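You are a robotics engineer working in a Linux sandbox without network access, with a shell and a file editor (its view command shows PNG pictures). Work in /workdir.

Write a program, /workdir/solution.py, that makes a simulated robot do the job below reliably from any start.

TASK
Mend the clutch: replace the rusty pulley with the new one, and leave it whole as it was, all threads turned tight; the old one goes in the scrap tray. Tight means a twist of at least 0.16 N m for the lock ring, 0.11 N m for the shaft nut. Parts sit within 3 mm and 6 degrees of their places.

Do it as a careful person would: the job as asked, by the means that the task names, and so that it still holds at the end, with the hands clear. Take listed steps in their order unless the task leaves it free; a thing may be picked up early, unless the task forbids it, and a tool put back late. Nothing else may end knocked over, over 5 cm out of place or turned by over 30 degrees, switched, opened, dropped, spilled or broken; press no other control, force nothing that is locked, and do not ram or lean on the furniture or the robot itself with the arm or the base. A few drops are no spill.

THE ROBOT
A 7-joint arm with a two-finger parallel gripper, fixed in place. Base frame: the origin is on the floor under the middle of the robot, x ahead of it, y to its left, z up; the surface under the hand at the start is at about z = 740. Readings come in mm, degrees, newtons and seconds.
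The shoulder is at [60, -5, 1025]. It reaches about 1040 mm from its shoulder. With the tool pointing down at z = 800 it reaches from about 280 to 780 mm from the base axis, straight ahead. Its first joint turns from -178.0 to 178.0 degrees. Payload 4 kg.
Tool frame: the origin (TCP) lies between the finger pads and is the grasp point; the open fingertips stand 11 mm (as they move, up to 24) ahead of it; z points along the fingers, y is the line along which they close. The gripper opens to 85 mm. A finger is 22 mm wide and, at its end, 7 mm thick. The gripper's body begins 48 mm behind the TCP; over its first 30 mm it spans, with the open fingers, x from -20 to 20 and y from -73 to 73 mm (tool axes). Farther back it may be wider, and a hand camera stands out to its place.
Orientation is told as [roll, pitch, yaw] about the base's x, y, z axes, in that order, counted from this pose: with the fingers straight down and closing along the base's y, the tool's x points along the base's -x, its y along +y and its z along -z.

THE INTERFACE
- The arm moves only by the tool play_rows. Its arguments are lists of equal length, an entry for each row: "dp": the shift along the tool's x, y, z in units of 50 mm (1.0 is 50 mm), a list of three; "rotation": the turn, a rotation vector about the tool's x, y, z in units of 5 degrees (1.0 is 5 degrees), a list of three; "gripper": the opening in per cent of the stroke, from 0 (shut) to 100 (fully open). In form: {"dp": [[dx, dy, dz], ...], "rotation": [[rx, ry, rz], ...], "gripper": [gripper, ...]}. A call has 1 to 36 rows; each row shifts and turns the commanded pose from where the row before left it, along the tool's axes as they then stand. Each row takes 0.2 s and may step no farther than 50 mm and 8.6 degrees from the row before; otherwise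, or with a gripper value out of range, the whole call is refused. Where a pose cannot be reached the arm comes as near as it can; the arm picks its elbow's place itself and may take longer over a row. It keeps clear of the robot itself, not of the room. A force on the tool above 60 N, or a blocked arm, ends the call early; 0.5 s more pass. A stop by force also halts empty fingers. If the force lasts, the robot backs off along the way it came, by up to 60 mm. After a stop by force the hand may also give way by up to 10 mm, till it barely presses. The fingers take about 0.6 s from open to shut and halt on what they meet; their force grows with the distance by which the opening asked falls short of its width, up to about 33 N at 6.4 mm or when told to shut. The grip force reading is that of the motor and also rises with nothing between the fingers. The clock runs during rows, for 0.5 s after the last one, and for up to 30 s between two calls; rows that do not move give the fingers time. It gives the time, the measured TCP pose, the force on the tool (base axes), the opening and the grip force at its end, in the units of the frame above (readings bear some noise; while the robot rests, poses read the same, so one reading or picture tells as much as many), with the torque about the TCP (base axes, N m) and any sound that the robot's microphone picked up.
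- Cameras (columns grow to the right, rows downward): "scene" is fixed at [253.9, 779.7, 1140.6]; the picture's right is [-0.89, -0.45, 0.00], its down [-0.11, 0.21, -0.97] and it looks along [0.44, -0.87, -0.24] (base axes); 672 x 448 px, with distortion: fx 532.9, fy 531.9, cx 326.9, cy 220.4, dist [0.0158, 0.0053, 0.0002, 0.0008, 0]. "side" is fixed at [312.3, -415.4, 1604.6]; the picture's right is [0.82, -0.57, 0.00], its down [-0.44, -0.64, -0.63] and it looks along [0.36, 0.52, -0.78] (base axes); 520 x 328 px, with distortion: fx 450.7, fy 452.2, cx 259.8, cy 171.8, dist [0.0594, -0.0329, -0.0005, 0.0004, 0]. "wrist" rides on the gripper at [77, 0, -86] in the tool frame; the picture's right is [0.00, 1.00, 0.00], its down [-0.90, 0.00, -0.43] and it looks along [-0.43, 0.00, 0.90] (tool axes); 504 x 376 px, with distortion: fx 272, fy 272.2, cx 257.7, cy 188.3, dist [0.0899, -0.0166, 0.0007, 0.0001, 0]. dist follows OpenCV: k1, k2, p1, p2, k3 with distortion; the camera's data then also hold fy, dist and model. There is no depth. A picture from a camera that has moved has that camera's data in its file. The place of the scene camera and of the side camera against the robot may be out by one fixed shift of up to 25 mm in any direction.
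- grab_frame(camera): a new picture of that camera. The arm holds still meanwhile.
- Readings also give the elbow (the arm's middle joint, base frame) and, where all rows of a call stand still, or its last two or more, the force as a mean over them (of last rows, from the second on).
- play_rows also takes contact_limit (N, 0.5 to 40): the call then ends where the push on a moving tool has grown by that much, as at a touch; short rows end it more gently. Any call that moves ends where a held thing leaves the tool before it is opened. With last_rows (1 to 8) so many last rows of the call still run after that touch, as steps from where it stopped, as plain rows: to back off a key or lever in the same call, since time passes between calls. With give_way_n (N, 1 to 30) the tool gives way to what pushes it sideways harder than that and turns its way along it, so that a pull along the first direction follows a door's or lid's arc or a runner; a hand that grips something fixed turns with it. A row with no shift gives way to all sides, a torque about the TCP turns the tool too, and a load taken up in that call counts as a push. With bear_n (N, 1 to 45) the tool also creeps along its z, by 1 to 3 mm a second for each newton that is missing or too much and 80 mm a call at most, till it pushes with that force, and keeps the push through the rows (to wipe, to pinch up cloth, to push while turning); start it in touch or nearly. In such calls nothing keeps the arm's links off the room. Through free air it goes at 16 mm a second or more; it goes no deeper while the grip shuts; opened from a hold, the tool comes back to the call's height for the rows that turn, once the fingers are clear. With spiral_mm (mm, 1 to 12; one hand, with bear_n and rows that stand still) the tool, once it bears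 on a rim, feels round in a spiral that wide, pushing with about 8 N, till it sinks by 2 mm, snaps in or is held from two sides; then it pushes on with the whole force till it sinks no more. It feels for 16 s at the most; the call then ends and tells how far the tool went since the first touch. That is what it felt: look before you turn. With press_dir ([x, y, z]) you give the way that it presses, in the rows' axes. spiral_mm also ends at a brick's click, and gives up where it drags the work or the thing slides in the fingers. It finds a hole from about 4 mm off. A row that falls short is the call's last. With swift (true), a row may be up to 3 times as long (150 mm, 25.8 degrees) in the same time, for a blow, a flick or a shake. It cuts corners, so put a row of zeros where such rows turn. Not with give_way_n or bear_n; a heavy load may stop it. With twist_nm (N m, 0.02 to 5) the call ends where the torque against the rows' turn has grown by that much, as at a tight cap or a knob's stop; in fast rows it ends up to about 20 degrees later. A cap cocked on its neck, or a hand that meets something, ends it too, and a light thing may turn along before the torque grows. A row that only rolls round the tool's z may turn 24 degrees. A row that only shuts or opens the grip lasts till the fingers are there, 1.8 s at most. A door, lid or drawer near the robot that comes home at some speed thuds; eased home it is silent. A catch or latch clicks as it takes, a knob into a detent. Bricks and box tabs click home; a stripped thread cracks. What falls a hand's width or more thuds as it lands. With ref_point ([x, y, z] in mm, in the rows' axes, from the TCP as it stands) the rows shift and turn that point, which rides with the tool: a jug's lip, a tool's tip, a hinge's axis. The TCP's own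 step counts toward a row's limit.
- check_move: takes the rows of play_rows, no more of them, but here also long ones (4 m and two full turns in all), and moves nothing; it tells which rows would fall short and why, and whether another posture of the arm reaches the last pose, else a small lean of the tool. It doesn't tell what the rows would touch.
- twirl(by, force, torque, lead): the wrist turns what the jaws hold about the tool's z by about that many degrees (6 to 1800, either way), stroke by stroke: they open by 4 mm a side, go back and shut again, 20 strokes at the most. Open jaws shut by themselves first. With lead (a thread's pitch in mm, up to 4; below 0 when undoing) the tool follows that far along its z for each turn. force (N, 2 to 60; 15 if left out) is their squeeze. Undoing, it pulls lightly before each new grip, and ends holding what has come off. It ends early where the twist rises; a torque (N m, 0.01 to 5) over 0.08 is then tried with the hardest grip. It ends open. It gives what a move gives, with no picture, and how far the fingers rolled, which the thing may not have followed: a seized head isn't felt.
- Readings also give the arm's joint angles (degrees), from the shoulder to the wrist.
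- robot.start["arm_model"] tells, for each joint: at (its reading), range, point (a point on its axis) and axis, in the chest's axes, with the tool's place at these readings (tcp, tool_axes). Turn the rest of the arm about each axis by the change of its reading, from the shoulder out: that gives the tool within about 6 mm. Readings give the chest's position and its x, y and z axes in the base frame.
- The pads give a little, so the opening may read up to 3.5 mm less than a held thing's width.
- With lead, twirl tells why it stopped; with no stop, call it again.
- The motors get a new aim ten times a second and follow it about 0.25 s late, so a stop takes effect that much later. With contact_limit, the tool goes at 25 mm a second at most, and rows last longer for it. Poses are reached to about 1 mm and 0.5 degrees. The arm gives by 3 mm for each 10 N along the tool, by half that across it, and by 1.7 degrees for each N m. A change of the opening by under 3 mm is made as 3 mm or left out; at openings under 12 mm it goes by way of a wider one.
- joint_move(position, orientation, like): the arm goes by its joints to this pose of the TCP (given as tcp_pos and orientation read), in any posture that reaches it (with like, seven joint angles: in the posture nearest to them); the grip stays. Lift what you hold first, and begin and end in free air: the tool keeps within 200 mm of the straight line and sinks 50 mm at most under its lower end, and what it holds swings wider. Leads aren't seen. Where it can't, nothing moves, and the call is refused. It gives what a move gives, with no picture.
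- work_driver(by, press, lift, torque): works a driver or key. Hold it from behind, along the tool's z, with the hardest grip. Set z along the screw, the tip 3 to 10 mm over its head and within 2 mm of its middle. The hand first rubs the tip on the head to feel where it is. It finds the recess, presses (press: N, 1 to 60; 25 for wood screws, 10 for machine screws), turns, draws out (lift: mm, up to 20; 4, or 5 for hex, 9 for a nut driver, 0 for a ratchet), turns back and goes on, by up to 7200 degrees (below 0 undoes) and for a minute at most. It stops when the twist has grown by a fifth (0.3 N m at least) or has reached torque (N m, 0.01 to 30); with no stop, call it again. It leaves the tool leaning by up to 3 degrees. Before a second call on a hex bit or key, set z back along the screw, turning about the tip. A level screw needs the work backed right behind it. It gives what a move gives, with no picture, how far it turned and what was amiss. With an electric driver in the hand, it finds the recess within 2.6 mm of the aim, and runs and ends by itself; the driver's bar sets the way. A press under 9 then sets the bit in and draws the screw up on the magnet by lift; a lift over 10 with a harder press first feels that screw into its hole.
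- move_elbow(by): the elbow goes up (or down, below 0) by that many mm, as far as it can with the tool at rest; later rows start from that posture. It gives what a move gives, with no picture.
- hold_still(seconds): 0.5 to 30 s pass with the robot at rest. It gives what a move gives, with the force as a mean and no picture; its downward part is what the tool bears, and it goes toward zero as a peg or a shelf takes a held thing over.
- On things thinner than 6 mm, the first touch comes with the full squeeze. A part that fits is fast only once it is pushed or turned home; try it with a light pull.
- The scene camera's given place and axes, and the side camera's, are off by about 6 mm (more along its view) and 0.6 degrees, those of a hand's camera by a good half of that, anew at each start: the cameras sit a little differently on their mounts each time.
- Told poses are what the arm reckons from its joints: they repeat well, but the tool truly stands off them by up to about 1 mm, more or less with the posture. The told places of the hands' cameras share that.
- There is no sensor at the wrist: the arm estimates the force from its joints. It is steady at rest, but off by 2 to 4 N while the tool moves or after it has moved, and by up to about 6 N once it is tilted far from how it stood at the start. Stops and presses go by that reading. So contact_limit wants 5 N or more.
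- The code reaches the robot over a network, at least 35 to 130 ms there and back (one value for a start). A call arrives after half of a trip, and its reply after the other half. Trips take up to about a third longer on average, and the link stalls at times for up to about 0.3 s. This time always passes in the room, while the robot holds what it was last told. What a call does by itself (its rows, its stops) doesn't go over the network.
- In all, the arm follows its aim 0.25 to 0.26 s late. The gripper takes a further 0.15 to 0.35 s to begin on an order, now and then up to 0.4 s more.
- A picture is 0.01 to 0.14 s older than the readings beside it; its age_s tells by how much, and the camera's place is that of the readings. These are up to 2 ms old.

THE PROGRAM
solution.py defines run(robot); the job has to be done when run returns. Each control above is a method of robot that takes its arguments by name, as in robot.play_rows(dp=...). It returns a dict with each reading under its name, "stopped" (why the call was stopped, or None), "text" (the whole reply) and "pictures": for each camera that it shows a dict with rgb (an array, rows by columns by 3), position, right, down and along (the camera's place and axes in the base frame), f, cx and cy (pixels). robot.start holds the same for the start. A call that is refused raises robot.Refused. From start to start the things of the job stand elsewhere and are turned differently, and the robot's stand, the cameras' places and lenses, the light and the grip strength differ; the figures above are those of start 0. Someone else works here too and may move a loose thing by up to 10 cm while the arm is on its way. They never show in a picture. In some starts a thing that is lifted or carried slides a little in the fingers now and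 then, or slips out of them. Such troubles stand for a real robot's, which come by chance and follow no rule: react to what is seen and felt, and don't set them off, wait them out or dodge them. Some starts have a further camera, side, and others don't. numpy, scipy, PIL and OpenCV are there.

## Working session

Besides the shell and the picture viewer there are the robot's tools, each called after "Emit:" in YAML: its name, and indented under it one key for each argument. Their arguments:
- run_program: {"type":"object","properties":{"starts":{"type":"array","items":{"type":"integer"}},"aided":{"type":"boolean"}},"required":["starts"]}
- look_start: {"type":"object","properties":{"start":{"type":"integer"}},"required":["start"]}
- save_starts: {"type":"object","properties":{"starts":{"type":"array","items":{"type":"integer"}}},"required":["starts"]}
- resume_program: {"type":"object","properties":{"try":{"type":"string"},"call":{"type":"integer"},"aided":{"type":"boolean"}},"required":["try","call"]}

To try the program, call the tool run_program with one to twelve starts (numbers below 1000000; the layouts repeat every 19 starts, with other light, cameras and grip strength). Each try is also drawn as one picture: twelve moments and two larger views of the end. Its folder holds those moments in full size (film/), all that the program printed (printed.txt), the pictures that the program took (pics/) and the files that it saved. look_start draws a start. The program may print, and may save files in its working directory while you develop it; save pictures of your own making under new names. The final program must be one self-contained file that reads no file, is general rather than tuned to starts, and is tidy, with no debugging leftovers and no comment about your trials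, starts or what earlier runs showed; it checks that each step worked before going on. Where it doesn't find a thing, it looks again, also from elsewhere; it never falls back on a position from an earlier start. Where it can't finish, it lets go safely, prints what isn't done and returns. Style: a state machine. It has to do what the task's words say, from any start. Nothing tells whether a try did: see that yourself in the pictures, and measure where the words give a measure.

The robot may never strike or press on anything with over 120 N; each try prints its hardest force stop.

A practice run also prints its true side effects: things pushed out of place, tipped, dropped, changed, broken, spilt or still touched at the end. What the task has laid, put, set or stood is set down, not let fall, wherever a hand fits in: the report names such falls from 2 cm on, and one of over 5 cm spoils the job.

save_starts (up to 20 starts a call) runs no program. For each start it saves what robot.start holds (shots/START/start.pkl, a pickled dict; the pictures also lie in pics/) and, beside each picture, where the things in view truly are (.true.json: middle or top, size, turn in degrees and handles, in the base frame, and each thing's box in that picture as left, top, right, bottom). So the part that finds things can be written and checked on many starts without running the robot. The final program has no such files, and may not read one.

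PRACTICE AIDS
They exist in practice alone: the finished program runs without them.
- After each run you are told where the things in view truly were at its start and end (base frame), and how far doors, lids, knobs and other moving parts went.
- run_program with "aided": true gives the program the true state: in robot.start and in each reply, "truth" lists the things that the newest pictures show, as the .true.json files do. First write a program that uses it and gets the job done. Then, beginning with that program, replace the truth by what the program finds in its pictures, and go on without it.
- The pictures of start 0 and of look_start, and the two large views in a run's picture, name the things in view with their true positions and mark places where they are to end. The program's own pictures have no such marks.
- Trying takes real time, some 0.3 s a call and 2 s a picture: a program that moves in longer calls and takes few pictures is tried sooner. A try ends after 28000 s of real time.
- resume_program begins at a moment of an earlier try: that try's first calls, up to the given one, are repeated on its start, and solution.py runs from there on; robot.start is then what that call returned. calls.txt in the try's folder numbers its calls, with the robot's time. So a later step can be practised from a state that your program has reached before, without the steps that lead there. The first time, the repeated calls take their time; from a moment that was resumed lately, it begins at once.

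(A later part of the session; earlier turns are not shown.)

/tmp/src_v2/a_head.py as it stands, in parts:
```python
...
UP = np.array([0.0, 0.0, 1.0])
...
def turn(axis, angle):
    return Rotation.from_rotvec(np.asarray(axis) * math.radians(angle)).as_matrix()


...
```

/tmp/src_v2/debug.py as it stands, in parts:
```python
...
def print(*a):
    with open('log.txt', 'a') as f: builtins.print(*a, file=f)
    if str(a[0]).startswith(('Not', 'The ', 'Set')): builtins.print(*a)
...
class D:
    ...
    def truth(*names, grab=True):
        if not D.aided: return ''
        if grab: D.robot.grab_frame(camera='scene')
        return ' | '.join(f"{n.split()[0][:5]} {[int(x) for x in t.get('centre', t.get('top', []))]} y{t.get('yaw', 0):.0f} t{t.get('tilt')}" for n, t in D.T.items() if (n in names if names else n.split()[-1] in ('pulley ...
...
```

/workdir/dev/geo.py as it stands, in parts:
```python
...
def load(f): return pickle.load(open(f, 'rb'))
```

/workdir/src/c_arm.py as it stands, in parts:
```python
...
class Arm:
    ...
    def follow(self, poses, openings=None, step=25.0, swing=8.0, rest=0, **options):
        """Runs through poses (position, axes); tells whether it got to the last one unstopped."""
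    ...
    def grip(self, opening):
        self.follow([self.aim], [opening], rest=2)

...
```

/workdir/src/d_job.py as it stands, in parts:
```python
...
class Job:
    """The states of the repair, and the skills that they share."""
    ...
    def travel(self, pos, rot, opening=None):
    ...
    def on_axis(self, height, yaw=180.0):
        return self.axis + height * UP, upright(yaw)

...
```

```bash
cd /workdir; sed -n 340,663p src/d_job.py; cat src/debug.py src/mk.py /tmp/lg.sh
```

```text
    def by_wall(self, part, place, frame):
        """The pose of the hand that holds a pulley by its low wall, one finger in its bore."""
        rot = frame @ upright(self.low_side + 90)
        return place - rot @ [0, part.aside, part.depth], rot

    def find_perched(self, part):
        """Where the pulley is if it rests askew on the nose, else None."""
        place, frame = self.perch()
        pos, rot = self.by_wall(part, place, frame)
        self.travel(pos - 50 * rot[:, 2], rot, part.width + 7)
        picture = self.arm.look()
        found, score = find_round(picture, part.looks, place, 6, frame)
        _, seated = find_round(picture, part.looks, self.axis, 6)
        #D print("   perched", part.name, frame.T @ (found - place), round(score, 2), round(seated, 2))
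        return found if score > max(part.looks.least_score, seated) else None

    def hook_from(self, **stance):
        hook = Hook(self.arm, self.axis, side=self.side, **stance)
        self.travel(*self.on_axis(CLEAR + 10, self.side + 90))
        self.arm.unwind(self.axis - 110 * heading(self.side) + (CLEAR + 20) * UP, upright(self.side + 90))
        self.arm.move(hook.pose(**hook.stance), opening=stance["gap"])
        return hook

    def back_out(self, hook):
        """Takes the open hand away from the side of the clutch and sets it upright."""
        self.arm.shift(-25 * self.arm.rot[:, 2], step=5)
        self.arm.move(hook.pose(70, CLEAR - 20, 55, self.side, self.arm.opening),
                      (self.axis - 70 * heading(self.side) + (CLEAR + 10) * UP, upright(self.side + 90)), step=12)

    def jack_up(self, hook):
        """Works the old pulley up: one fingertip under its rim, the other pad on the shaft's end."""
        arm = self.arm
        hook.to(6, 2, up=12)
        hook.to(6, 1, out=50, up=-4.5)
        hook.to(5, 1, out=44.5)
        hook.to(8, out=43, up=0.5)
        hook.to(4, 2, grip=78, gap=78)
        hook.to(2, 3, grip=62, gap=77)

        def span(slope, rise):
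            return (RIM + 4) * sin(slope) + (SHAFT_TIP - rise) * cos(slope)

        def shortfall():
            return (span(hook.slope, 0) - arm.width) / cos(hook.slope)

        def stance(slope, rise):
            bite = min(3 + rise / 2, 8)
            return dict(slope=slope, gap=span(slope, rise + zero) - 0.5,
                        out=46 - bite * cos(slope), up=1.5 + rise - bite * sin(slope))

        zero = shortfall()
        for stroke in range(10):
            rise = shortfall() - zero
            #D print("   rise", round(rise, 1), round(zero, 1))
            if not 58 < arm.width < 82:
                break
            if rise > 13 - 0.7 * stroke:
                return
            steps = hook.plan(2, **stance(56.5, rise))
            steps += hook.plan(10 if stroke else 5, side=self.side + (15 if stroke % 2 else -15), **stance(59, rise + 0.5))
            hook.run(steps, grip=arm.width - 13)
        raise Setback("the rusty pulley does not rise")

    def pinch_raised(self, hook):
        """Swings the hand level without letting the pulley down, and shuts it on the rim."""
        arm = self.arm
        out, up = hook.tip
        edge = up + (RIM - out) * math.tan(math.radians(hook.stance["slope"]))

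        def toe(slope):
            return edge - 5.7 * math.tan(math.radians(slope))

        hook.to(5, side=self.side, out=39, up=toe(hook.stance["slope"]) + 2, gap=arm.width)
        for slope in (52, 46, 40, 34, 28):
            span = 46 * sin(slope) + (SHAFT_TIP - toe(slope)) * cos(slope)
            grip = min(span, arm.width + 1) - 4
            hook.to(3, grip=grip, gap=span if slope > 37 else grip, slope=slope, out=38, up=toe(slope) + 2.5)
        for slope in (18, 9, 0):
            hook.to(4, slope=slope, out=hook.tip[0] - 5, up=toe(slope) + 2)
        hook.to(6, 1, out=hook.tip[0] - 7)
        for gap in (55, 42, 31):
            hook.to(4, 1, grip="gap", gap=gap, out=hook.tip[0] - 4)
        hook.to(2, 3, grip=0, gap=THICK)
        if hook.tip[0] > RIM - 3:
            raise Setback("the rusty pulley is not caught by its rim")

    def lift_off(self, hook):
        """Draws the pinched pulley to the top of the nose; a light pull and a nodding hand keep it from binding."""
        out, goal = hook.tip
        hook.to(3, 1, out=out - 0.8, up=goal)
        for _ in range(12):
            up = hook.tip[1]
            if abs(self.arm.width - THICK) > 2.5:
                raise Setback("the rusty pulley is not held by its rim")
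            if up > PERCH_HEIGHT - 3:
                return
            if goal > up + 4:
                goal = up - 1
            steps = []
            for _ in range(4):
                goal = min(goal + 1.2, PERCH_HEIGHT)
                steps += hook.plan(3, slope=4, up=goal) + hook.plan(4, slope=-5.5)
            hook.run(steps)
        raise Setback("the rusty pulley binds on the nose")

    # ---- the states: each does one step and names the next

    def survey(self):
        arm = self.arm
        for x, y in ((610, 30), (610, 230), (610, -170), (480, 30), (480, 280), (480, -220)):
            arm.unwind(np.array([x, y, TABLE + 370]), lean(0, 12) @ upright(180))
            guess = np.array([x + 50, y, TABLE - TABLE_TOP + self.plate.seat])
            place, score = find_round(arm.look(), PLATE_LOOKS, guess, 260)
            #D print("   survey", place, round(score, 2))
            if score > PLATE_LOOKS.least_score:
                self.axis = place - self.plate.seat * UP
                break
        else:
            raise Setback("the clutch is nowhere to be seen")
        board = self.axis + BOARD_TOP * UP
        picture = self.overview(board, 360)
        self.tray = find_tray(picture, self.axis + TRAY_FLOOR * UP, 330)
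        self.new.place, score = find_round(picture, NEW_LOOKS, board, 360, allowed=self.is_open_ground)
        #D print("   tray", self.tray, "new", self.new.place, round(score, 2))
        if score < NEW_LOOKS.least_score:
            self.new.place = board
            self.search(self.new)
        front = self.axis + [-250, 0, TABLE_TOP]
        picture = self.overview(front, 330)
        spots = [front + [0, y, 0] for y in (0, 125, -125, 250, -250)]
        spots.sort(key=lambda spot: not is_bare(picture, spot, 58))
        #D print("   bare", [is_bare(picture, s, 58) for s in spots])
        self.spots = {self.nut: spots[0], self.ring: spots[1], self.plate: spots[2],
                      self.new: spots[3], self.rusty: spots[3]}
        return self.measure

    def measure(self):
        """Finds the axis by touch, and learns from it how the hand's camera sits."""
        arm, plate = self.arm, self.plate
        arm.camera_shift = np.zeros(3)
        for _ in range(3):
            self.travel(*self.on_axis(SHAFT_TIP + 55), STROKE)
            picture = arm.look()
            place, _ = find_round(picture, PLATE_LOOKS, self.axis + plate.seat * UP, 110)
            moved, self.axis = apart(place, self.axis), place - plate.seat * UP
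            if moved < 5:
                break
        seen, score = find_in_depth(picture, PLATE_LOOKS, place, 4, 18)
        #D print("   plate", place, seen, round(score, 2))
        if score < 2 * PLATE_LOOKS.least_score or moved >= 5:
            raise Setback("the clutch is not seen from close by")
        view = arm.rot
        top = self.top_height(plate.seat + plate.shelf, 46)
        if abs(top - plate.seat - plate.shelf) > 8:
            raise Setback("the drive plate is not felt where it was seen")
        self.axis[2] += top - plate.seat - plate.shelf
        for yaw in (180, 270, 180):
            arm.move(self.on_axis(plate.seat + plate.depth + 1, yaw), opening=46, step=10)
            arm.grip(0)
            if abs(arm.width - plate.width) > 2:
                raise Setback("the hub is not felt where it was seen")
            across = arm.rot[:, 1] * [1, 1, 0]
            self.axis = self.axis + across * ((arm.pos - self.axis) @ across)
            #D print("   hub", self.axis, arm.width, arm.reply["force"], arm.reply["gripper_force"])
            arm.grip(46)
        arm.camera_shift = view.T @ (self.axis + plate.seat * UP - seen)
        #D print("   camera", arm.camera_shift)
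        return self.remove_nut

    def remove_nut(self):
        self.unscrew(self.nut)
        self.lay(self.nut, self.spots[self.nut])
        return self.remove_plate

    def remove_plate(self):
        self.recentre(self.plate)
        self.surround(self.plate)
        self.take(self.plate)
        if not self.held:
            raise Setback("the hub of the drive plate is not gripped")
        self.draw_off(self.plate)
        self.lay(self.plate, self.spots[self.plate])
        return self.remove_ring

    def remove_ring(self):
        self.recentre(self.ring)
        self.unscrew(self.ring)
        self.lay(self.ring, self.spots[self.ring])
        return self.loosen_pulley

    def loosen_pulley(self):
        """The pulley is too wide for the jaws: it is jacked up and left askew on the nose."""
        self.recentre(self.rusty)
        hook = self.hook_from(out=52, up=67, slope=58, gap=STROKE)
        self.jack_up(hook)
        self.pinch_raised(hook)
        self.lift_off(hook)
        bite = RIM - hook.tip[0]
        way = ((0, 31, -3), (-0.5, 31.5, 7), (-0.5, 31.5, 14), (0, 31, PERCH_TILT), (0, 29, PERCH_TILT))
        #D for pose in way: self.arm.follow([hook.at_rim(*self.perch(*pose), bite)], step=2, swing=2); D.hook(hook)
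        #D way = way[-1:]
        self.arm.follow([hook.at_rim(*self.perch(*pose), bite) for pose in way], step=2, swing=2)
        self.arm.follow([hook.at_rim(*self.perch(), bite, gap) for gap in (30, 35, 40)], [30, 35, 40], rest=1)
        self.back_out(hook)
        return self.scrap_pulley

    def scrap_pulley(self):
        arm, rusty = self.arm, self.rusty
        for height in (300, 370):
            tray = find_tray(self.overview(self.tray, height), self.tray, 150)
            if tray is not None:
                break
        else:
            raise Setback("the scrap tray is nowhere to be seen")
        self.tray = tray
        place = self.find_perched(rusty)
        if place is None:
            raise Setback("the rusty pulley has not stayed up")
        pos, rot = self.by_wall(rusty, place, self.perch()[1])
        beside = pos - 1.5 * rot[:, 1]
        arm.move((beside - 22 * rot[:, 2], rot), step=10)
        arm.follow([(beside, rot)], step=2, contact_limit=7)
        #D print("   bore", rot.T @ (arm.pos - pos), arm.reply["force"])
        if np.linalg.norm(arm.pos - pos) > 6:
            raise Setback("the finger does not get into the bore")
        arm.follow([(pos, rot)], [rusty.width + 2], step=1)
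        self.take(rusty)
        if not self.held:
            raise Setback("the wall of the rusty pulley is not gripped")
        way = ((0.5, 32, 18), (3.5, 34, 15), (4.5, 38, 9), (5.5, 45, 0), (6, 75, 0))
        arm.follow([self.by_wall(rusty, *self.perch(*pose)) for pose in way], step=2.5, swing=2)
        self.check_held()
        #D self.has_slid(rusty)
        self.lay(rusty, self.tray + 5 * heading(bearing(self.tray)))
        return self.fetch_pulley

    def fetch_pulley(self):
        arm, new = self.arm, self.new
        self.pick(new)
        self.travel(*self.by_wall(new, *self.perch(6, 80, 0)))
        #D self.has_slid(new)
        way = ((5.5, 44, 0), (4.5, 37, 10), (3.5, 33, 16), (0, 30, PERCH_TILT), (0, 27, PERCH_TILT))
        arm.follow([self.by_wall(new, *self.perch(*pose)) for pose in way], step=2, swing=2, rest=1)
        #D print("   perch lag", arm.pos - arm.aim[0], arm.reply["force"])
        self.check_held()
        self.let_go(6)
        new.place = None
        arm.shift(-35 * arm.rot[:, 2], step=5)
        return self.seat_pulley

    def seat_pulley(self):
        """Levels the pulley by its rim, and lets it down on the lower finger."""
        arm, new = self.arm, self.new
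        if self.find_perched(new) is not None:
            hook = self.hook_from(out=60, up=92, slope=55, gap=50)
            perch = self.perch(0.5, PERCH_HEIGHT, 21)
            arm.move(hook.at_rim(*perch, -15, 50), step=10)
            arm.follow([hook.at_rim(*perch, 8, 50)], step=4, rest=1)
            arm.follow([hook.at_rim(*perch, 8, gap) for gap in (44, 38, 32, THICK)], [44, 38, 32, 0], rest=3)
            #D D.hook(hook)
            if abs(arm.width - THICK) > 2.5:
                raise Setback("the new pulley is not caught by its rim")
            way = ((-0.8, 31.5, 19), (-1.1, 31, 15), (-1.3, 30, 11), (-1.5, 29, 7), (0, 27.3, 3), (0, 25, 0), (0, 22, 0))
            #D for pose in way: self.arm.follow([hook.at_rim(*self.perch(*pose), 8)], step=1.5, swing=1); D.hook(hook)
            #D way = way[-1:]
            arm.follow([hook.at_rim(*self.perch(*pose), 8) for pose in way], step=1.5, swing=1)
            hook.stance.update(out=RIM - 8, up=22, slope=0, gap=THICK)
            hook.to(3, 2, grip="gap", gap=34, slope=0, up=23.5)
            hook.to(6, 1, out=44)
            hook.to(20, 1, up=4.7)
            self.back_out(hook)
        self.recentre(new)
        if self.top_height(THICK, 44) > THICK + 1.5:
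            raise Setback("the new pulley is not on its seat")
        return self.fit_ring

    def fit_ring(self):
        self.start_thread(self.ring)
        self.run_down(self.ring)
        return self.fit_plate

    def fit_plate(self):
        arm, plate = self.arm, self.plate
        self.bring(plate, SHAFT_TIP + plate.depth + 8)
        home = self.axis[2] + plate.seat + plate.depth
        for _ in range(4):
            arm.feel_to(home - 6)
            #D print("   plate at", arm.pos - self.axis, round(arm.pos[2] - home, 1))
            if arm.pos[2] < home + 2:
                break
            arm.feel_in(8, 3)
        self.check_held()
        self.let_go(16)
        plate.place = None
        if self.top_height(plate.seat + plate.shelf, 46) > plate.seat + plate.shelf + 1.5:
            raise Setback("the drive plate is not on its seat")
        return self.fit_nut

    def fit_nut(self):
        self.recentre(self.plate)
        self.start_thread(self.nut)
        self.run_down(self.nut)
        return self.inspect

    def inspect(self):
        picture = self.overview(self.axis + BOARD_TOP * UP, 360)
        return None


def run(robot):
    #D robot = D.wrap(robot)
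    job = Job(robot)
    state = job.survey
    #D state = D.resume(job) or state
    while state:
        #D D.state(job, state)
        try:
            state = state()
        except Setback as setback:
            print("Not done:", setback)
            #D D.state(job, state)
            return
    #D D.state(job, job.inspect)
    print("The clutch is mended.")

import pickle, base64, json
np.set_printoptions(precision=1, suppress=True, linewidth=200)
import builtins
def print(*a):
    with open('log.txt', 'a') as f: builtins.print(*a, file=f)
    if str(a[0]).startswith(('Not', 'The ', 'Set')): builtins.print(*a)
class Proxy:
    def __init__(s, r): s.r = r; s.start = r.start; s.Refused = r.Refused
    def __getattr__(s, k):
        f = getattr(s.r, k)
        def g(**kw):
            rep = f(**kw); D.calls += 1; D.time = rep.get('time_s', D.time)
            for t in rep.get('truth') or []: D.T[t['name']] = t
            known = ('stopped','mean force','time_s','tcp_pos','orientation','force:','ft_torque','gripper_width','gripper_force','elbow','chest','joint angles','truth','joints allow','fingers rolled','strokes','picture','camera')
            if k != 'grab_frame':
                for l in rep['text'].split('\n'):
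                    if l and not l.startswith(known): print('      >', D.calls, l[:200])
            return rep
        return g
class D:
    calls = 0; time = 0; T = {}; n = 0; SAVED = None; name = ''; HOOK = True
    @staticmethod
    def wrap(r):
        D.robot = Proxy(r); D.aided = 'truth' in r.start
        return D.robot
    @staticmethod
    def keep(P, arm):
        D.n += 1
        pickle.dump(dict(P, tcp=arm.pos, R=arm.rot, shift=arm.camera_shift, truth=list(D.T.values()), w=arm.width), open(f'p{D.calls:03d}_{D.name}.pkl', 'wb'))
    @staticmethod
    def truth(*names, grab=True):
        if not D.aided: return ''
        if grab: D.robot.grab_frame(camera='scene')
        return ' | '.join(f"{n.split()[0][:5]} {[int(x) for x in t.get('centre', t.get('top', []))]} y{t.get('yaw', 0):.0f} t{t.get('tilt')}" for n, t in D.T.items() if (n in names if names else n.split()[-1] in ('pulley', 'plate', 'nut', 'ring', 'compressor', 'tray')))
    @staticmethod
    def hook(h):
        a = h.arm; s = h.stance; F = np.array(a.reply['force']); o, u = h.tip
        print(f"      h{D.calls} cmd {s['out']:.1f} {s['up']:.1f} sl {s['slope']:.1f} sd {s['side']:.0f} g {a.opening:.0f} | {o:.1f} {u:.1f} sl {-math.degrees(math.asin(a.rot[2,2])):.1f} P {-F @ heading(s['side']):.1f} T {F @ heading(s['side'] + 90):.1f} Fz {F[2]:.1f} M {np.array(a.reply['ft_torque']) @ heading(s['side'] + 90):.2f} w {a.width} gf {a.reply['gripper_force']} el {a.reply['elbow'][2]:.0f} |", D.truth('rusty pulley' if D.name.startswith('loosen') else 'new pulley', 'small compressor') if D.HOOK else '')
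    @staticmethod
    def state(job, st):
        D.name = st.__name__; t = D.truth()
        print(f"== {D.name} call {D.calls} t={D.time} axis {job.axis} {t}")
        parts = {k: {f: getattr(v, f) for f in ('place', 'yaw', 'error', 'depth')} for k, v in vars(job).items() if isinstance(v, Part)}
        key = {v: k for k, v in vars(job).items() if isinstance(v, Part)}
        S = dict(name=D.name, calls=D.calls, parts=parts, spots={key[p]: v for p, v in job.spots.items()}, held=key.get(job.held), aim=job.arm.aim, opening=job.arm.opening, shift=job.arm.camera_shift,
                 rest={k: v for k, v in vars(job).items() if k not in parts and k not in ('arm', 'spots', 'held') and not callable(v) and k != 'setbacks'})
        pickle.dump(S, open(f's{D.calls:03d}_{D.name}.pkl', 'wb'))
    @staticmethod
    def resume(job):
        if not D.SAVED: return None
        S = pickle.loads(base64.b64decode(D.SAVED)); D.calls = S['calls']
        for k, v in S['parts'].items():
            for f, x in v.items(): setattr(getattr(job, k), f, x)
        for k, v in S['rest'].items(): setattr(job, k, v)
        job.spots = {getattr(job, k): v for k, v in S['spots'].items()}; job.held = getattr(job, S['held']) if S['held'] else None
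        job.arm.aim = S['aim']; job.arm.opening = S['opening']; job.arm.camera_shift = S['shift']
        return getattr(job, S['name'])
import sys, re, base64
src = ''.join(open(f'/workdir/src/{f}.py').read() for f in ('a_head', 'b_vision', 'c_arm', 'd_job'))
if 'final' in sys.argv:
    src = ''.join(l for l in src.splitlines(True) if not l.lstrip().startswith('#D '))
else:
    src = re.sub(r'(?m)^(\s*)#D ', r'\1', src) + open('/workdir/src/debug.py').read()
    for a in sys.argv[1:]:
        if a.endswith('.pkl'): src += f"\nD.SAVED = {base64.b64encode(open(a,'rb').read())!r}\n"
        if a == 'nohook': src += "\nD.HOOK = False\n"
        if a.endswith('.py'): src += open(a).read()
open('/workdir/solution.py', 'w').write(src); compile(src, 's', 'exec')
#!/bin/bash
# usage: lg.sh file
grep -v "^   stop: stopped in row .*force on the tool" $1 | grep -v "stops so far" | sed 's/| small.*y/ cy/; s/ el [0-9]* / /; s/^ *//' | cut -c1-${2:-190}
```

```bash
cd /workdir; ls runs | tail -20; for d in runs/044*; do echo "--- $d"; sed -n '/== remove_ring/,/== loosen/p' $d/log.txt | grep -v "^==" | cut -c1-220; done
```

```text
036_start1
037_start1
038_start1
039_start1
040_start1
041_start1
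042_start1
043_start1
044_start0
044_start10
044_start14
044_start17
044_start2
044_start3
044_start4
044_start5
044_start6
044_start7
044_start8
044_start9
--- runs/044_start0
   recentre lock ring [661.2  29.7 878.5] 0.77
   twirl {'by': -720, 'force': 20, 'lead': -1.5} [660.9  30.1 905.7] 359 61.9 -720.0 
   twirl {'by': -720, 'force': 20, 'lead': -1.5} [660.8  29.6 912.6] 359 42.2 -360.0 it has come off its thread and is still held
   take lock ring [660.8  29.6 912.5] 42.2 32.9
   pull 8.2 [-1.5, 0.1, 2.1]
   stop: stopped in row 9: the force on the tool changed by as much as was asked; the commanded pose now lies on the ro [414.9 155.  764.5]
   stop: stopped in row 3: the force on the tool changed by as much as was asked; the commanded pose now lies on the ro [415.1 155.  764.5]
   lay error 0.5
   see lock ring [416.4 155.  740. ] 0.68
--- runs/044_start10
   recentre lock ring [661.3 129.3 879.6] 0.75
   twirl {'by': -720, 'force': 20, 'lead': -1.5} [660.8 129.4 907.4] 359 62.8 -720.0 
   twirl {'by': -720, 'force': 20, 'lead': -1.5} [661.5 129.1 910.3] 348 62.8 -530.0 
   twirl {'by': -720, 'force': 20, 'lead': -1.5} [661.5 129.6 909.7] 220 61.6 -213.0 it turns too hard, or the strokes slip, at about 0.80 N m
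   twirl {'by': -720, 'force': 20, 'lead': -1.5} [660.9 129.7 910.5] 221 62.8 -431.0 it turns too hard, or the strokes slip, at about 0.77 N m
   take lock ring [661.  129.6 910.6] 42.0 35.2
   pull 8.3 [1.5, 0.1, -1.4]
   stop: stopped in row 9: the force on the tool changed by as much as was asked; the commanded pose now lies on the ro [411.  254.2 767. ]
   stop: stopped in row 3: the force on the tool changed by as much as was asked; the commanded pose now lies on the ro [411.  254.1 767. ]
   lay error 3.0
   see lock ring [411.3 254.1 740. ] 0.7
--- runs/044_start14
   recentre lock ring [660.6 179.7 879.2] 0.74
   twirl {'by': -720, 'force': 20, 'lead': -1.5} [661.  180.1 906.1] 360 63.3 -720.0 
   twirl {'by': -720, 'force': 20, 'lead': -1.5} [660.9 181.2 910.2] 255 62.9 -618.0 
   twirl {'by': -720, 'force': 20, 'lead': -1.5} [660.7 180.6 910. ] 219 62.9 -245.0 it turns too hard, or the strokes slip, at about 0.59 N m
   twirl {'by': -720, 'force': 20, 'lead': -1.5} [660.6 180.9 910.6] 256 62.9 -460.0 
   take lock ring [660.7 180.9 910.7] 42.0 25.1
   pull 8.2 [1.1, -0.5, 0.3]
   stop: stopped in row 8: the force on the tool changed by as much as was asked; the commanded pose now lies on the ro [410.5 308.  767.3]
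   stop: stopped in row 3: the force on the tool changed by as much as was asked; the commanded pose now lies on the ro [411.  308.1 767.1]
   lay error 3.1
   see lock ring [410.3 308.1 740. ] 0.72
--- runs/044_start17
   recentre lock ring [611.  180.  879.1] 0.75
   twirl {'by': -720, 'force': 20, 'lead': -1.5} [610.4 180.4 906.4] 360 62.0 -720.0 
   twirl {'by': -720, 'force': 20, 'lead': -1.5} [610.7 180.2 909. ] 379 61.6 -560.0 
   twirl {'by': -720, 'force': 20, 'lead': -1.5} [611.3 181.  907.3] 230 62.0 -193.0 it turns too hard, or the strokes slip, at about 0.97 N m
   twirl {'by': -720, 'force': 20, 'lead': -1.5} [611.  180.9 909.2] 230 62.8 -223.0 it turns too hard, or the strokes slip, at about 0.96 N m
   take lock ring [611.1 180.9 909.3] 42.0 41.8
   pull 7.4 [0.9, 1.3, -1.3]
   stop: stopped in row 9: the force on the tool changed by as much as was asked; the commanded pose now lies on the ro [363.4 311.9 765.6]
   stop: stopped in row 3: the force on the tool changed by as much as was asked; the commanded pose now lies on the ro [363.5 312.  765.5]
   lay error 1.5
   see lock ring [363.2 311.7 740. ] 0.71
--- runs/044_start2
   recentre lock ring [710.  -19.7 879.6] 0.78
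   twirl {'by': -720, 'force': 20, 'lead': -1.5} [710.2 -19.5 907.9] 350 61.6 -711.0 
   twirl {'by': -720, 'force': 20, 'lead': -1.5} [710.7 -19.2 913.1] 350 42.1 -540.0 it has come off its thread and is still held
   take lock ring [710.6 -19.2 912.9] 42.1 35.5
   pull 8.4 [-0.5, -0.5, -0.2]
   stop: stopped in row 9: the force on the tool changed by as much as was asked; the commanded pose now lies on the ro [457.5 113.3 764.4]
   stop: stopped in row 3: the force on the tool changed by as much as was asked; the commanded pose now lies on the ro [457.6 113.4 764.3]
   lay error 0.3
   see lock ring [457.6 113.4 740. ] 0.74
--- runs/044_start3
   recentre lock ring [661.2  80.  879.2] 0.77
   twirl {'by': -720, 'force': 20, 'lead': -1.5} [661.   80.  906.4] 359 61.6 -720.0 
   twirl {'by': -720, 'force': 20, 'lead': -1.5} [659.8  79.7 908.6] 368 62.4 -550.0 
   twirl {'by': -720, 'force': 20, 'lead': -1.5} [661.1  80.  909.4] 191 61.6 -366.0 
   take lock ring [661.1  80.  909.6] 42.0 43.8
   pull 7.9 [-0.6, 1.7, 0.4]
   stop: stopped in row 10: the force on the tool changed by as much as was asked; the commanded pose now lies on the r [409.6 205.6 765.8]
   stop: stopped in row 3: the force on the tool changed by as much as was asked; the commanded pose now lies on the ro [409.7 205.7 765.8]
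   lay error 1.8
   see lock ring [409.7 206.  740. ] 0.7
--- runs/044_start4
   recentre lock ring [ 610.8 -119.8  879.4] 0.76
   twirl {'by': -720, 'force': 20, 'lead': -1.5} [ 610.8 -119.6  906.1] 360 61.9 -720.0 
   twirl {'by': -720, 'force': 20, 'lead': -1.5} [ 610.4 -119.8  909.9] 212 62.7 -634.0 
   twirl {'by': -720, 'force': 20, 'lead': -1.5} [ 611.7 -119.1  909.5] 210 62.7 -394.0 it turns too hard, or the strokes slip, at about 0.64 N m
   take lock ring [ 611.7 -119.2  909.7] 42.2 31.9
   pull 7.7 [-0.1, 0.4, -1.7]
   stop: stopped in row 9: the force on the tool changed by as much as was asked; the commanded pose now lies on the ro [361.8  10.4 765.9]
   stop: stopped in row 3: the force on the tool changed by as much as was asked; the commanded pose now lies on the ro [361.8  10.3 765.7]
   lay error 1.7
   see lock ring [360.1   9.6 740. ] 0.72
--- runs/044_start5
   recentre lock ring [661.   79.9 879.6] 0.77
   twirl {'by': -720, 'force': 20, 'lead': -1.5} [661.   80.4 906.7] 359 62.0 -720.0 
   twirl {'by': -720, 'force': 20, 'lead': -1.5} [660.7  80.5 909.7] 218 62.9 -641.0 
   twirl {'by': -720, 'force': 20, 'lead': -1.5} [661.7  81.3 908.5] 220 62.0 -223.0 it turns too hard, or the strokes slip, at about 0.73 N m
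   twirl {'by': -720, 'force': 20, 'lead': -1.5} [661.3  80.3 909. ] 189 62.9 -249.0 it turns too hard, or the strokes slip, at about 0.75 N m
   take lock ring [661.3  80.3 909.1] 42.0 32.5
   pull 7.8 [-1.2, -1.0, -0.7]
   stop: stopped in row 5: the held thing left the tool; the commanded pose is now the measured one [661.4  80.5 925.7]
   stop: stopped in row 6: the force on the tool changed by as much as was asked; the commanded pose now lies on the ro [661.5  80.5 926.2]
Not done: the lock ring hangs on the shaft
--- runs/044_start6
   recentre lock ring [661.   30.4 879.5] 0.78
   twirl {'by': -720, 'force': 20, 'lead': -1.5} [660.6  30.9 906.3] 360 61.9 -720.0 
   twirl {'by': -720, 'force': 20, 'lead': -1.5} [660.5  30.7 909.6] 359 62.5 -540.0 
   twirl {'by': -720, 'force': 20, 'lead': -1.5} [661.4  31.  909.2] 210 61.6 -193.0 it turns too hard, or the strokes slip, at about 0.92 N m
   twirl {'by': -720, 'force': 20, 'lead': -1.5} [661.2  30.7 908.6] 212 62.8 -223.0 it turns too hard, or the strokes slip, at about 0.92 N m
   take lock ring [661.2  30.7 908.7] 41.9 39.0
   pull 8.0 [-0.4, 1.5, -0.3]
   stop: stopped in row 9: the force on the tool changed by as much as was asked; the commanded pose now lies on the ro [409.2 148.2 764.9]
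   stop: stopped in row 3: the force on the tool changed by as much as was asked; the commanded pose now lies on the ro [409.2 148.2 764.9]
   lay error 0.9
   see lock ring [408.9 148.2 740. ] 0.7
--- runs/044_start7
   recentre lock ring [660.9  80.7 879.6] 0.74
   twirl {'by': -720, 'force': 20, 'lead': -1.5} [661.5  81.1 907.2] 359 62.0 -720.0 
   twirl {'by': -720, 'force': 20, 'lead': -1.5} [661.1  80.8 913.8] 369 42.1 -370.0 it has come off its thread and is still held
   take lock ring [661.1  80.8 913.7] 42.1 37.5
   pull 8.2 [0.2, -0.5, 0.3]
   stop: stopped in row 10: the force on the tool changed by as much as was asked; the commanded pose now lies on the r [407.6 206.5 765.2]
   stop: stopped in row 3: the force on the tool changed by as much as was asked; the commanded pose now lies on the ro [407.6 206.6 765.2]
   lay error 1.2
   see lock ring [407.6 206.9 740. ] 0.71
--- runs/044_start8
   recentre lock ring [611.  -19.2 880. ] 0.75
   twirl {'by': -720, 'force': 20, 'lead': -1.5} [611.8 -18.9 907.9] 359 62.6 -720.0 
   twirl {'by': -720, 'force': 20, 'lead': -1.5} [610.8 -18.5 915.6] 369 42.1 -550.0 it has come off its thread and is still held
   take lock ring [610.7 -18.5 915.4] 42.1 37.1
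   pull 8.3 [2.0, -1.2, -0.9]
   stop: stopped in row 8: the force on the tool changed by as much as was asked; the commanded pose now lies on the ro [360.3 106.3 766.2]
   stop: stopped in row 3: the force on the tool changed by as much as was asked; the commanded pose now lies on the ro [360.4 106.3 766.2]
   lay error 2.2
   see lock ring [359.8 106.  740. ] 0.7
--- runs/044_start9
   recentre lock ring [661.2  29.7 879.7] 0.77
   twirl {'by': -720, 'force': 20, 'lead': -1.5} [661.7  29.8 906.8] 359 61.9 -720.0 
   twirl {'by': -720, 'force': 20, 'lead': -1.5} [661.1  29.4 914.6] 359 42.2 -360.0 it has come off its thread and is still held
   take lock ring [661.   29.4 914.4] 42.2 32.8
   pull 7.1 [0.9, 0.8, -1.0]
   stop: stopped in row 8: the force on the tool changed by as much as was asked; the commanded pose now lies on the ro [409.7 158.9 765.5]
   stop: stopped in row 3: the force on the tool changed by as much as was asked; the commanded pose now lies on the ro [409.8 159.  765.5]
   lay error 1.5
   see lock ring [410.5 158.7 740. ] 0.7
```

```bash
cd /workdir; ls runs/044_start5 | head -60; grep -n "twirl" runs/044_start5/calls.txt | cut -c1-200; sed -n '/== remove_ring/,$p' runs/044_start5/log.txt | cut -c1-400; tail -30 runs/044_start5/printed.txt | cut -c1-300
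```

```text
calls.txt
film
film.png
log.txt
p003_survey.pkl
p005_survey.pkl
p007_survey.pkl
p009_survey.pkl
p012_measure.pkl
p052_remove_nut.pkl
p055_remove_plate.pkl
p068_remove_plate.pkl
p071_remove_ring.pkl
pics
printed.txt
s001_survey.pkl
s010_measure.pkl
s027_remove_nut.pkl
s053_remove_plate.pkl
s069_remove_ring.pkl
s089_remove_ring.pkl
solution.py
32:32 121.2 s twirl
35:35 187.4 s twirl
38:38 253.5 s twirl
41:41 270.1 s twirl
75:75 402.8 s twirl
78:78 489.1 s twirl
81:81 540.1 s twirl
84:84 593.9 s twirl
== remove_ring call 69 t=322.5 axis [661.   80.5 853.6] new [713, 305, 762] y126 t0 | drive [411, -44, 753] y-90 t0 | shaft [412, 80, 744] y-90 t0 | rusty [661, 80, 866] y-90 t0 | scrap [681, -135, 763] y-90 t0 | small [661, 80, 833] y-90 t0 | lock [661, 80, 884] y-90 t0
   recentre lock ring [661.   79.9 879.6] 0.77
   twirl {'by': -720, 'force': 20, 'lead': -1.5} [661.   80.4 906.7] 359 62.0 -720.0 
   twirl {'by': -720, 'force': 20, 'lead': -1.5} [660.7  80.5 909.7] 218 62.9 -641.0 
   twirl {'by': -720, 'force': 20, 'lead': -1.5} [661.7  81.3 908.5] 220 62.0 -223.0 it turns too hard, or the strokes slip, at about 0.73 N m
   twirl {'by': -720, 'force': 20, 'lead': -1.5} [661.3  80.3 909. ] 189 62.9 -249.0 it turns too hard, or the strokes slip, at about 0.75 N m
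   take lock ring [661.3  80.3 909.1] 42.0 32.5
   pull 7.8 [-1.2, -1.0, -0.7]
   stop: stopped in row 5: the held thing left the tool; the commanded pose is now the measured one [661.4  80.5 925.7]
   stop: stopped in row 6: the force on the tool changed by as much as was asked; the commanded pose now lies on the ro [661.5  80.5 926.2]
Not done: the lock ring hangs on the shaft
== remove_ring call 89 t=600.3 axis [661.   80.5 853.6] new [713, 305, 762] y126 t0 | drive [411, -44, 753] y-90 t0 | shaft [412, 80, 744] y-90 t0 | rusty [661, 80, 866] y-90 t0 | scrap [681, -135, 763] y-90 t0 | small [661, 80, 833] y-90 t0 | lock [661, 80, 888] y-81 t0
Not done: the lock ring hangs on the shaft
```

```bash
cd /workdir; sed -n 70,90p runs/044_start5/calls.txt | cut -c1-100; cat > /tmp/e1.py <<'EOF'
def _rr(self):
    arm, part = self.arm, self.ring
    arm.aim = arm.pos, arm.rot; arm.opening = part.width + 10
    print('start', arm.pos, arm.yaw, D.truth('lock ring'))
    turns = 2.0
    for k in range(5):
        arm.grip(part.width + 10)
        self.travel(*self.on_axis(part.seat + part.depth + min(turns, 3) * part.pitch, 130))
        arm.grip(0)
        for i in range(4):
            arm.follow([(arm.aim[0] + part.pitch / 12 * UP, turn(UP, 30) @ arm.aim[1])], rest=2)
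            turns += 1 / 12
            print(f'  t {turns:.2f}', arm.pos, round(arm.yaw), arm.width, arm.reply['force'], arm.reply['ft_torque'], D.truth('lock ring'))
    return None
_rr.__name__ = 'remove_ring'
Job.remove_ring = _rr
EOF
python3 src/mk.py runs/044_start5/s069_remove_ring.pkl /tmp/e1.py
```

```text
70 326.7 s play_rows
71 326.7 s grab_frame
72 328.4 s play_rows
73 329.6 s play_rows
74 331.5 s play_rows
75 402.8 s twirl
76 404.4 s play_rows
77 410.3 s play_rows
78 489.1 s twirl
79 490.6 s play_rows
80 492.9 s play_rows
81 540.1 s twirl
82 541.6 s play_rows
83 544.0 s play_rows
84 593.9 s twirl
85 595.5 s play_rows
86 597.2 s play_rows
87 598.5 s play_rows
88 600.3 s play_rows
89 600.4 s grab_frame
```

Emit:
resume_program:
  try: "044_start5"
  call: 77
  aided: true

```text
start 5: the program ran to its end; ended at 482 s after 58 calls; force stops 0; side effects: ac ring is still touched; picture: runs/045_start5/film.png
truly, at the start (base frame, mm): new pulley middle [713.0, 305.0, 762.0], turned 126.0 degrees; drive plate middle [661.0, 80.0, 893.0], turned -90.0 degrees; shaft nut middle [661.0, 80.0, 911.0], turned -90.0 degrees; rusty pulley middle [661.0, 80.0, 866.0], turned -90.0 degrees; scrap tray top [681.0, -135.0, 753.0], turned -90.0 degrees
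truly, at the end (base frame, mm): new pulley middle [713.0, 305.0, 762.0], turned 126.0 degrees; drive plate middle [411.0, -44.0, 753.0], turned -90.0 degrees; lock ring middle [661.0, 81.0, 888.0], turned 149.0 degrees; shaft nut middle [412.0, 80.0, 744.0], turned -90.0 degrees; rusty pulley middle [661.0, 80.0, 866.0], turned -90.0 degrees; scrap tray top [681.0, -135.0, 753.0], turned -90.0 degrees; small compressor middle [661.0, 80.0, 833.0], turned -90.0 degrees; clutch repair board middle [646.0, 80.0, 744.0], turned -90.0 degrees; clutch leaflet middle [911.0, 80.0, 873.0], turned -90.0 degrees; scrap tray middle [681.0, -135.0, 763.0], turned -90.0 degrees
The clutch is mended.
```

```bash
cd /workdir; cut -c1-200 runs/045_start5/log.txt
```

```text
== remove_ring call 70 t=0 axis [661.   80.5 853.6] new [713, 305, 762] y126 t0 | drive [411, -44, 753] y-90 t0 | lock [661, 80, 887] y-89 t0 | shaft [412, 80, 744] y-90 t0 | rusty [661, 80, 866] y-90
start [660.7  80.6 906.7] 179.3 lock [661, 80, 887] y-89 t0
  t 2.08 [661.1  80.2 907. ] 160 41.2 [-0.2, -0.6, 0.5] [0.02, 0.18, -0.04] lock [661, 80, 887] y-60 t0
  t 2.17 [661.1  80.3 907.1] 190 41.2 [-1.5, 1.0, 2.2] [-0.18, -0.14, 0.07] lock [661, 80, 887] y-29 t0
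  t 2.25 [661.1  80.4 907.3] 220 41.2 [-0.8, 0.6, 1.6] [-0.07, -0.27, -0.04] lock [661, 80, 887] y0 t0
  t 2.33 [661.   80.5 907.4] 250 41.2 [-1.0, -0.1, 2.4] [0.16, -0.11, 0.06] lock [661, 80, 887] y30 t0
  t 2.42 [660.8  80.4 907.1] 160 41.2 [-1.6, -0.1, 1.1] [0.1, -0.05, -0.01] lock [661, 80, 887] y60 t0
  t 2.50 [660.8  80.4 907.2] 190 41.2 [-2.8, -1.2, 2.3] [0.15, -0.3, -0.05] lock [661, 80, 887] y90 t0
  t 2.58 [660.9  80.4 907.2] 220 41.2 [-1.1, 0.4, 0.4] [-0.07, -0.09, -0.03] lock [661, 80, 888] y120 t0
  t 2.67 [660.9  80.4 907.4] 250 41.2 [-1.1, 0.2, 1.8] [-0.03, 0.0, -0.01] lock [661, 80, 888] y150 t0
  t 2.75 [660.3  80.6 907.3] 160 41.2 [-1.2, 0.4, -2.0] [-0.13, -0.1, 0.08] lock [661, 80, 888] y-180 t0
  t 2.83 [660.4  80.4 907.4] 190 41.2 [-1.8, 0.5, -0.4] [-0.05, -0.29, 0.08] lock [661, 80, 888] y-150 t0
  t 2.92 [660.6  80.1 907.6] 220 41.2 [-0.6, -1.2, -1.0] [0.19, -0.1, -0.01] lock [661, 80, 888] y-120 t0
  t 3.00 [660.8  79.9 907.7] 250 41.2 [0.9, -2.1, 1.9] [0.05, 0.01, -0.01] lock [661, 80, 888] y-90 t0
  t 3.08 [660.7  81.1 907. ] 160 41.2 [-0.9, 0.4, -0.2] [-0.08, -0.12, -0.07] lock [661, 81, 888] y-61 t0
  t 3.17 [660.7  80.8 907. ] 190 41.2 [-2.7, 0.9, -2.5] [-0.15, -0.26, 0.02] lock [661, 81, 888] y-31 t0
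  t 3.25 [660.8  80.6 907.1] 220 41.2 [0.3, 0.7, -0.7] [-0.01, 0.07, 0.03] lock [661, 81, 888] y-1 t0
  t 3.33 [660.6  80.3 907. ] 250 41.2 [-1.8, -0.1, -1.3] [0.09, -0.25, 0.02] lock [661, 81, 888] y29 t0
  t 3.42 [660.6  81.  907.1] 160 41.2 [-0.7, 0.2, -0.4] [0.0, -0.06, -0.03] lock [661, 81, 888] y59 t0
  t 3.50 [660.8  80.9 907.1] 190 41.2 [-1.4, -0.1, -1.3] [0.0, -0.32, -0.07] lock [661, 81, 888] y89 t0
  t 3.58 [660.7  80.7 907.1] 220 41.2 [-1.3, 0.3, -1.4] [0.01, -0.19, 0.14] lock [661, 81, 888] y119 t0
  t 3.67 [660.9  80.5 907.1] 250 41.2 [-0.6, -0.1, -1.4] [0.1, 0.05, 0.01] lock [661, 81, 888] y149 t0
== inspect call 127 t=481.9 axis [661.   80.5 853.6] new [713, 305, 762] y126 t0 | drive [411, -44, 753] y-90 t0 | lock [661, 81, 888] y149 t0 | shaft [412, 80, 744] y-90 t0 | rusty [661, 80, 866] y-9
The clutch is mended.
```

```bash
cd /workdir; ls runs/044_start5/pics | head -20; grep -h "in hand" runs/044*/log.txt | awk '{print}' | sed 's/  */ /g' | sort | cut -c1-70 | column -c 200; python3 - <<'EOF'
import pickle, cv2, numpy as np
ims=[pickle.load(open(f'runs/044_start5/{n}.pkl','rb'))['rgb'] for n in ('p005_survey','p007_survey','p012_measure','p071_remove_ring')]
cv2.imwrite('/tmp/v.png', np.vstack([np.hstack(ims[:2]),np.hstack(ims[2:])])[...,::-1])
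EOF
```

```text
000_scene.json
000_scene.png
000_side.json
000_side.png
000_wrist.json
000_wrist.png
001_scene.json
001_scene.png
004_wrist.json
004_wrist.png
006_wrist.json
006_wrist.png
009_wrist.json
009_wrist.png
011_wrist.json
011_wrist.png
012_scene.json
012_scene.png
014_wrist.json
014_wrist.pngbash: column: command not found
```

View /tmp/v.png

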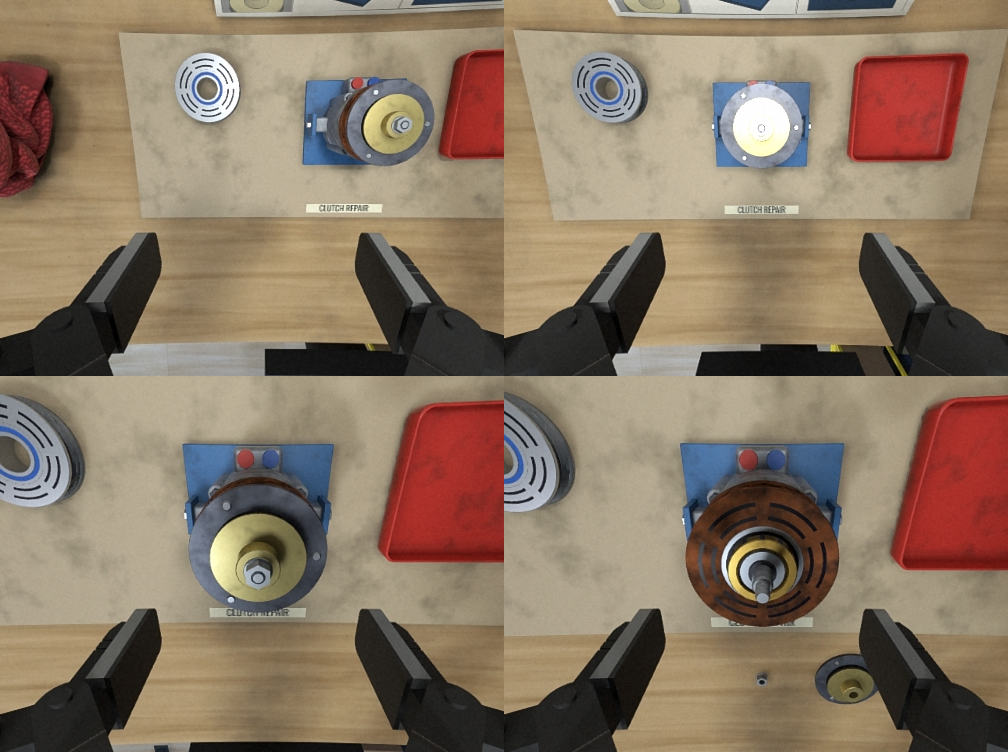

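View /workdir/start0/pics/000_scene.png

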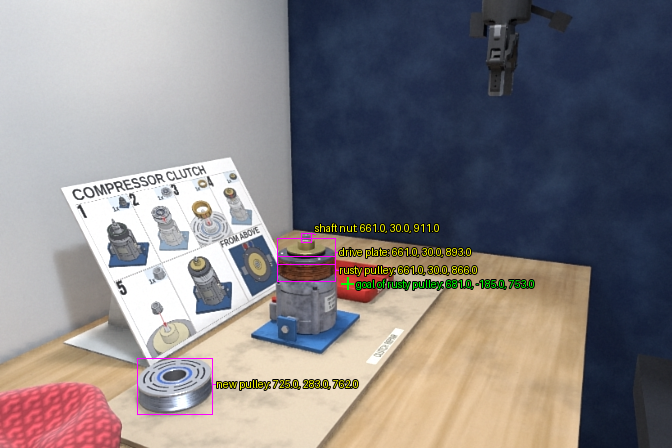

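```bash
cd /workdir; for n in "rusty" "new" "lock" "drive" "shaft"; do echo $n; grep -h "in hand $n" runs/044*/log.txt | sed 's/.*\[/[/; s/  */ /g' | tr '\n' ';'; echo; done; for s in 4 7 14; do echo "-- $s"; tail -12 runs/044_start$s/log.txt | cut -c1-230; done
```

```text
rusty
[0.3 0.1 0. ] 0.53;[ 0.8 -0.5 -0. ] 0.57;[ 2.4 -1.2 -0. ] 0.42;[3.2 0.2 0. ] 0.45;[ 1.2 -0.7 0. ] 0.57;[ 3.7 -1.7 0. ] 0.48;[ 0.3 -0.9 -0. ] 0.58;[ 0.1 -0.5 0. ] 0.51;[ 0.4 -0.4 0. ] 0.57;[ 0.8 0.1 -0. ] 0.57;[ 0.3 0.1 -0. ] 0.55;
new
[ 0.6 -0.4 -0. ] 0.5;[-0.1 0.3 0. ] 0.53;[0.3 1.1 0. ] 0.47;[1.9 0. 0. ] 0.33;[ 0.1 -0.3 -0. ] 0.54;[ 0.4 -0.5 -0. ] 0.53;[ 0.1 -0.2 0. ] 0.48;[-0.3 0.2 0. ] 0.49;[ 0.6 -0.2 0. ] 0.51;
lock
[ 1.7 -0.2 -0. ] 0.5;[-0.5 -0.2 -0. ] 0.52;[-1.4 0.2 -0. ] 0.5;[-0.5 0.3 0. ] 0.52;[0.5 0.3 0. ] 0.53;[ 0.5 -0.5 -0. ] 0.51;[-0.2 -0. 0. ] 0.48;[ 0.5 -0.3 0. ] 0.51;
drive
[-1. 0. -0.] 0.47;[ 0.5 -0.5 -0. ] 0.48;[0.5 0.8 0. ] 0.44;[-0.8 -0. 0. ] 0.5;[1.4 0. 0. ] 0.48;[ 0. -0.3 0. ] 0.47;[ 0.5 0.3 -0. ] 0.45;[ 0.6 -0.3 -0. ] 0.47;
shaft
[0. 0.5 0. ] 0.42;[-0.3 0.3 0. ] 0.44;[-1.3 1.6 -0. ] 0.51;[-0.3 0.3 0. ] 0.45;[0.5 0.3 0. ] 0.43;[-0.2 -0.3 -0. ] 0.4;[-1.5 0.5 -0. ] 0.39;[0.8 0. 0. ] 0.41;
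-- 4
   see rusty pulley [ 635.1 -337.   753. ] 0.7
== fetch_pulley call 191 t=747.8 axis [ 611.1 -119.5  853.4] new [660, 115, 762] y131 t0 | drive [361, -240, 753] y-90 t0 | shaft [362, -115, 744] y-90 t0 | rusty [635, -337, 766] y-41 t0 | scrap [632, -334, 763] y-90 t0 | small [
   see new pulley [621.9  79.  749. ] 0.66
   see new pulley [621.9  78.6 749. ] 0.71
   stop: stopped in row 19: the force on the tool changed by as much as was asked; the commanded pose now lies on the r [592.4  74.3 769.6]
   stop: stopped in row 4: the force on the tool changed by as much as was asked; the commanded pose now lies on the ro [592.4  74.4 769.6]
   landing error 0.4
   take new pulley [593.2  75.5 784.5] 36.9 32.1
      > 203 heard: thud
   stop: stopped in row 10: the held thing left the tool; the commanded pose is now the measured one [601.    2.3 974.5]
Not done: the hand was stopped on its way
== fetch_pulley call 204 t=774.3 axis [ 611.1 -119.5  853.4] new [628, 9, 762] y119 t0 | drive [361, -240, 753] y-90 t0 | shaft [362, -115, 744] y-90 t0 | rusty [635, -337, 766] y-41 t0 | scrap [632, -334, 763] y-90 t0 | small [61
-- 7
   stop: stopped in row 3: the force on the tool changed by as much as was asked; the commanded pose now lies on the ro [661.3  81.2 900.9]
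   top 26.0 25.7
== fit_ring call 253 t=699.4 axis [660.9  81.  853.6] new [661, 81, 866] y-100 t0 | drive [408, -43, 753] y-88 t0 | shaft [406, 81, 744] y-90 t0 | rusty [685, -134, 766] y-39 t0 | scrap [681, -134, 763] y-90 t0 | small [661, 81, 8
   see lock ring [407.6 206.9 740. ] 0.71
   stop: stopped in row 10: the force on the tool changed by as much as was asked; the commanded pose now lies on the r [407.8 206.9 759.3]
   stop: stopped in row 3: the force on the tool changed by as much as was asked; the commanded pose now lies on the ro [407.8 207.  759.3]
   landing error 0.2
   take lock ring [407.7 207.2 764.1] 42.1 37.5
      > 263 heard: thud
   stop: stopped in row 7: the held thing left the tool; the commanded pose is now the measured one [493.4 162.9 929.5]
Not done: the hand was stopped on its way
== fit_ring call 264 t=716.7 axis [660.9  81.  853.6] new [661, 81, 866] y-100 t0 | drive [408, -43, 753] y-88 t0 | shaft [406, 81, 744] y-90 t0 | rusty [685, -134, 766] y-39 t0 | scrap [681, -134, 763] y-90 t0 | small [661, 81, 8
-- 14
   lay error 8.3
   see rusty pulley [687.2 -35.5 753. ] 0.71
== fetch_pulley call 192 t=782.9 axis [660.6 180.3 853.2] new [739, 347, 762] y-19 t0 | drive [413, 58, 753] y-90 t0 | shaft [411, 183, 744] y-90 t0 | rusty [687, -35, 766] y-23 t0 | scrap [681, -35, 763] y-90 t0 | small [660, 179
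   see new pulley [739.9 346.8 749. ] 0.73
   see new pulley [739.9 346.8 749. ] 0.75
   stop: stopped in row 18: the force on the tool changed by as much as was asked; the commanded pose now lies on the r [711.1 331.6 771.8]
   stop: stopped in row 4: the force on the tool changed by as much as was asked; the commanded pose now lies on the ro [711.  331.4 771.7]
   landing error 0.5
   take new pulley [710.5 332.7 786.4] 37.6 24.9
   stop: stopped in row 4: the held thing left the tool; the commanded pose is now the measured one [710.9 332.9 836.6]
Not done: the new pulley is not in the hand
== fetch_pulley call 204 t=803.6 axis [660.6 180.3 853.2] new [733, 345, 762] y-18 t0 | drive [413, 58, 753] y-90 t0 | shaft [411, 183, 744] y-90 t0 | rusty [687, -35, 766] y-23 t0 | scrap [681, -35, 763] y-90 t0 | small [660, 179
```

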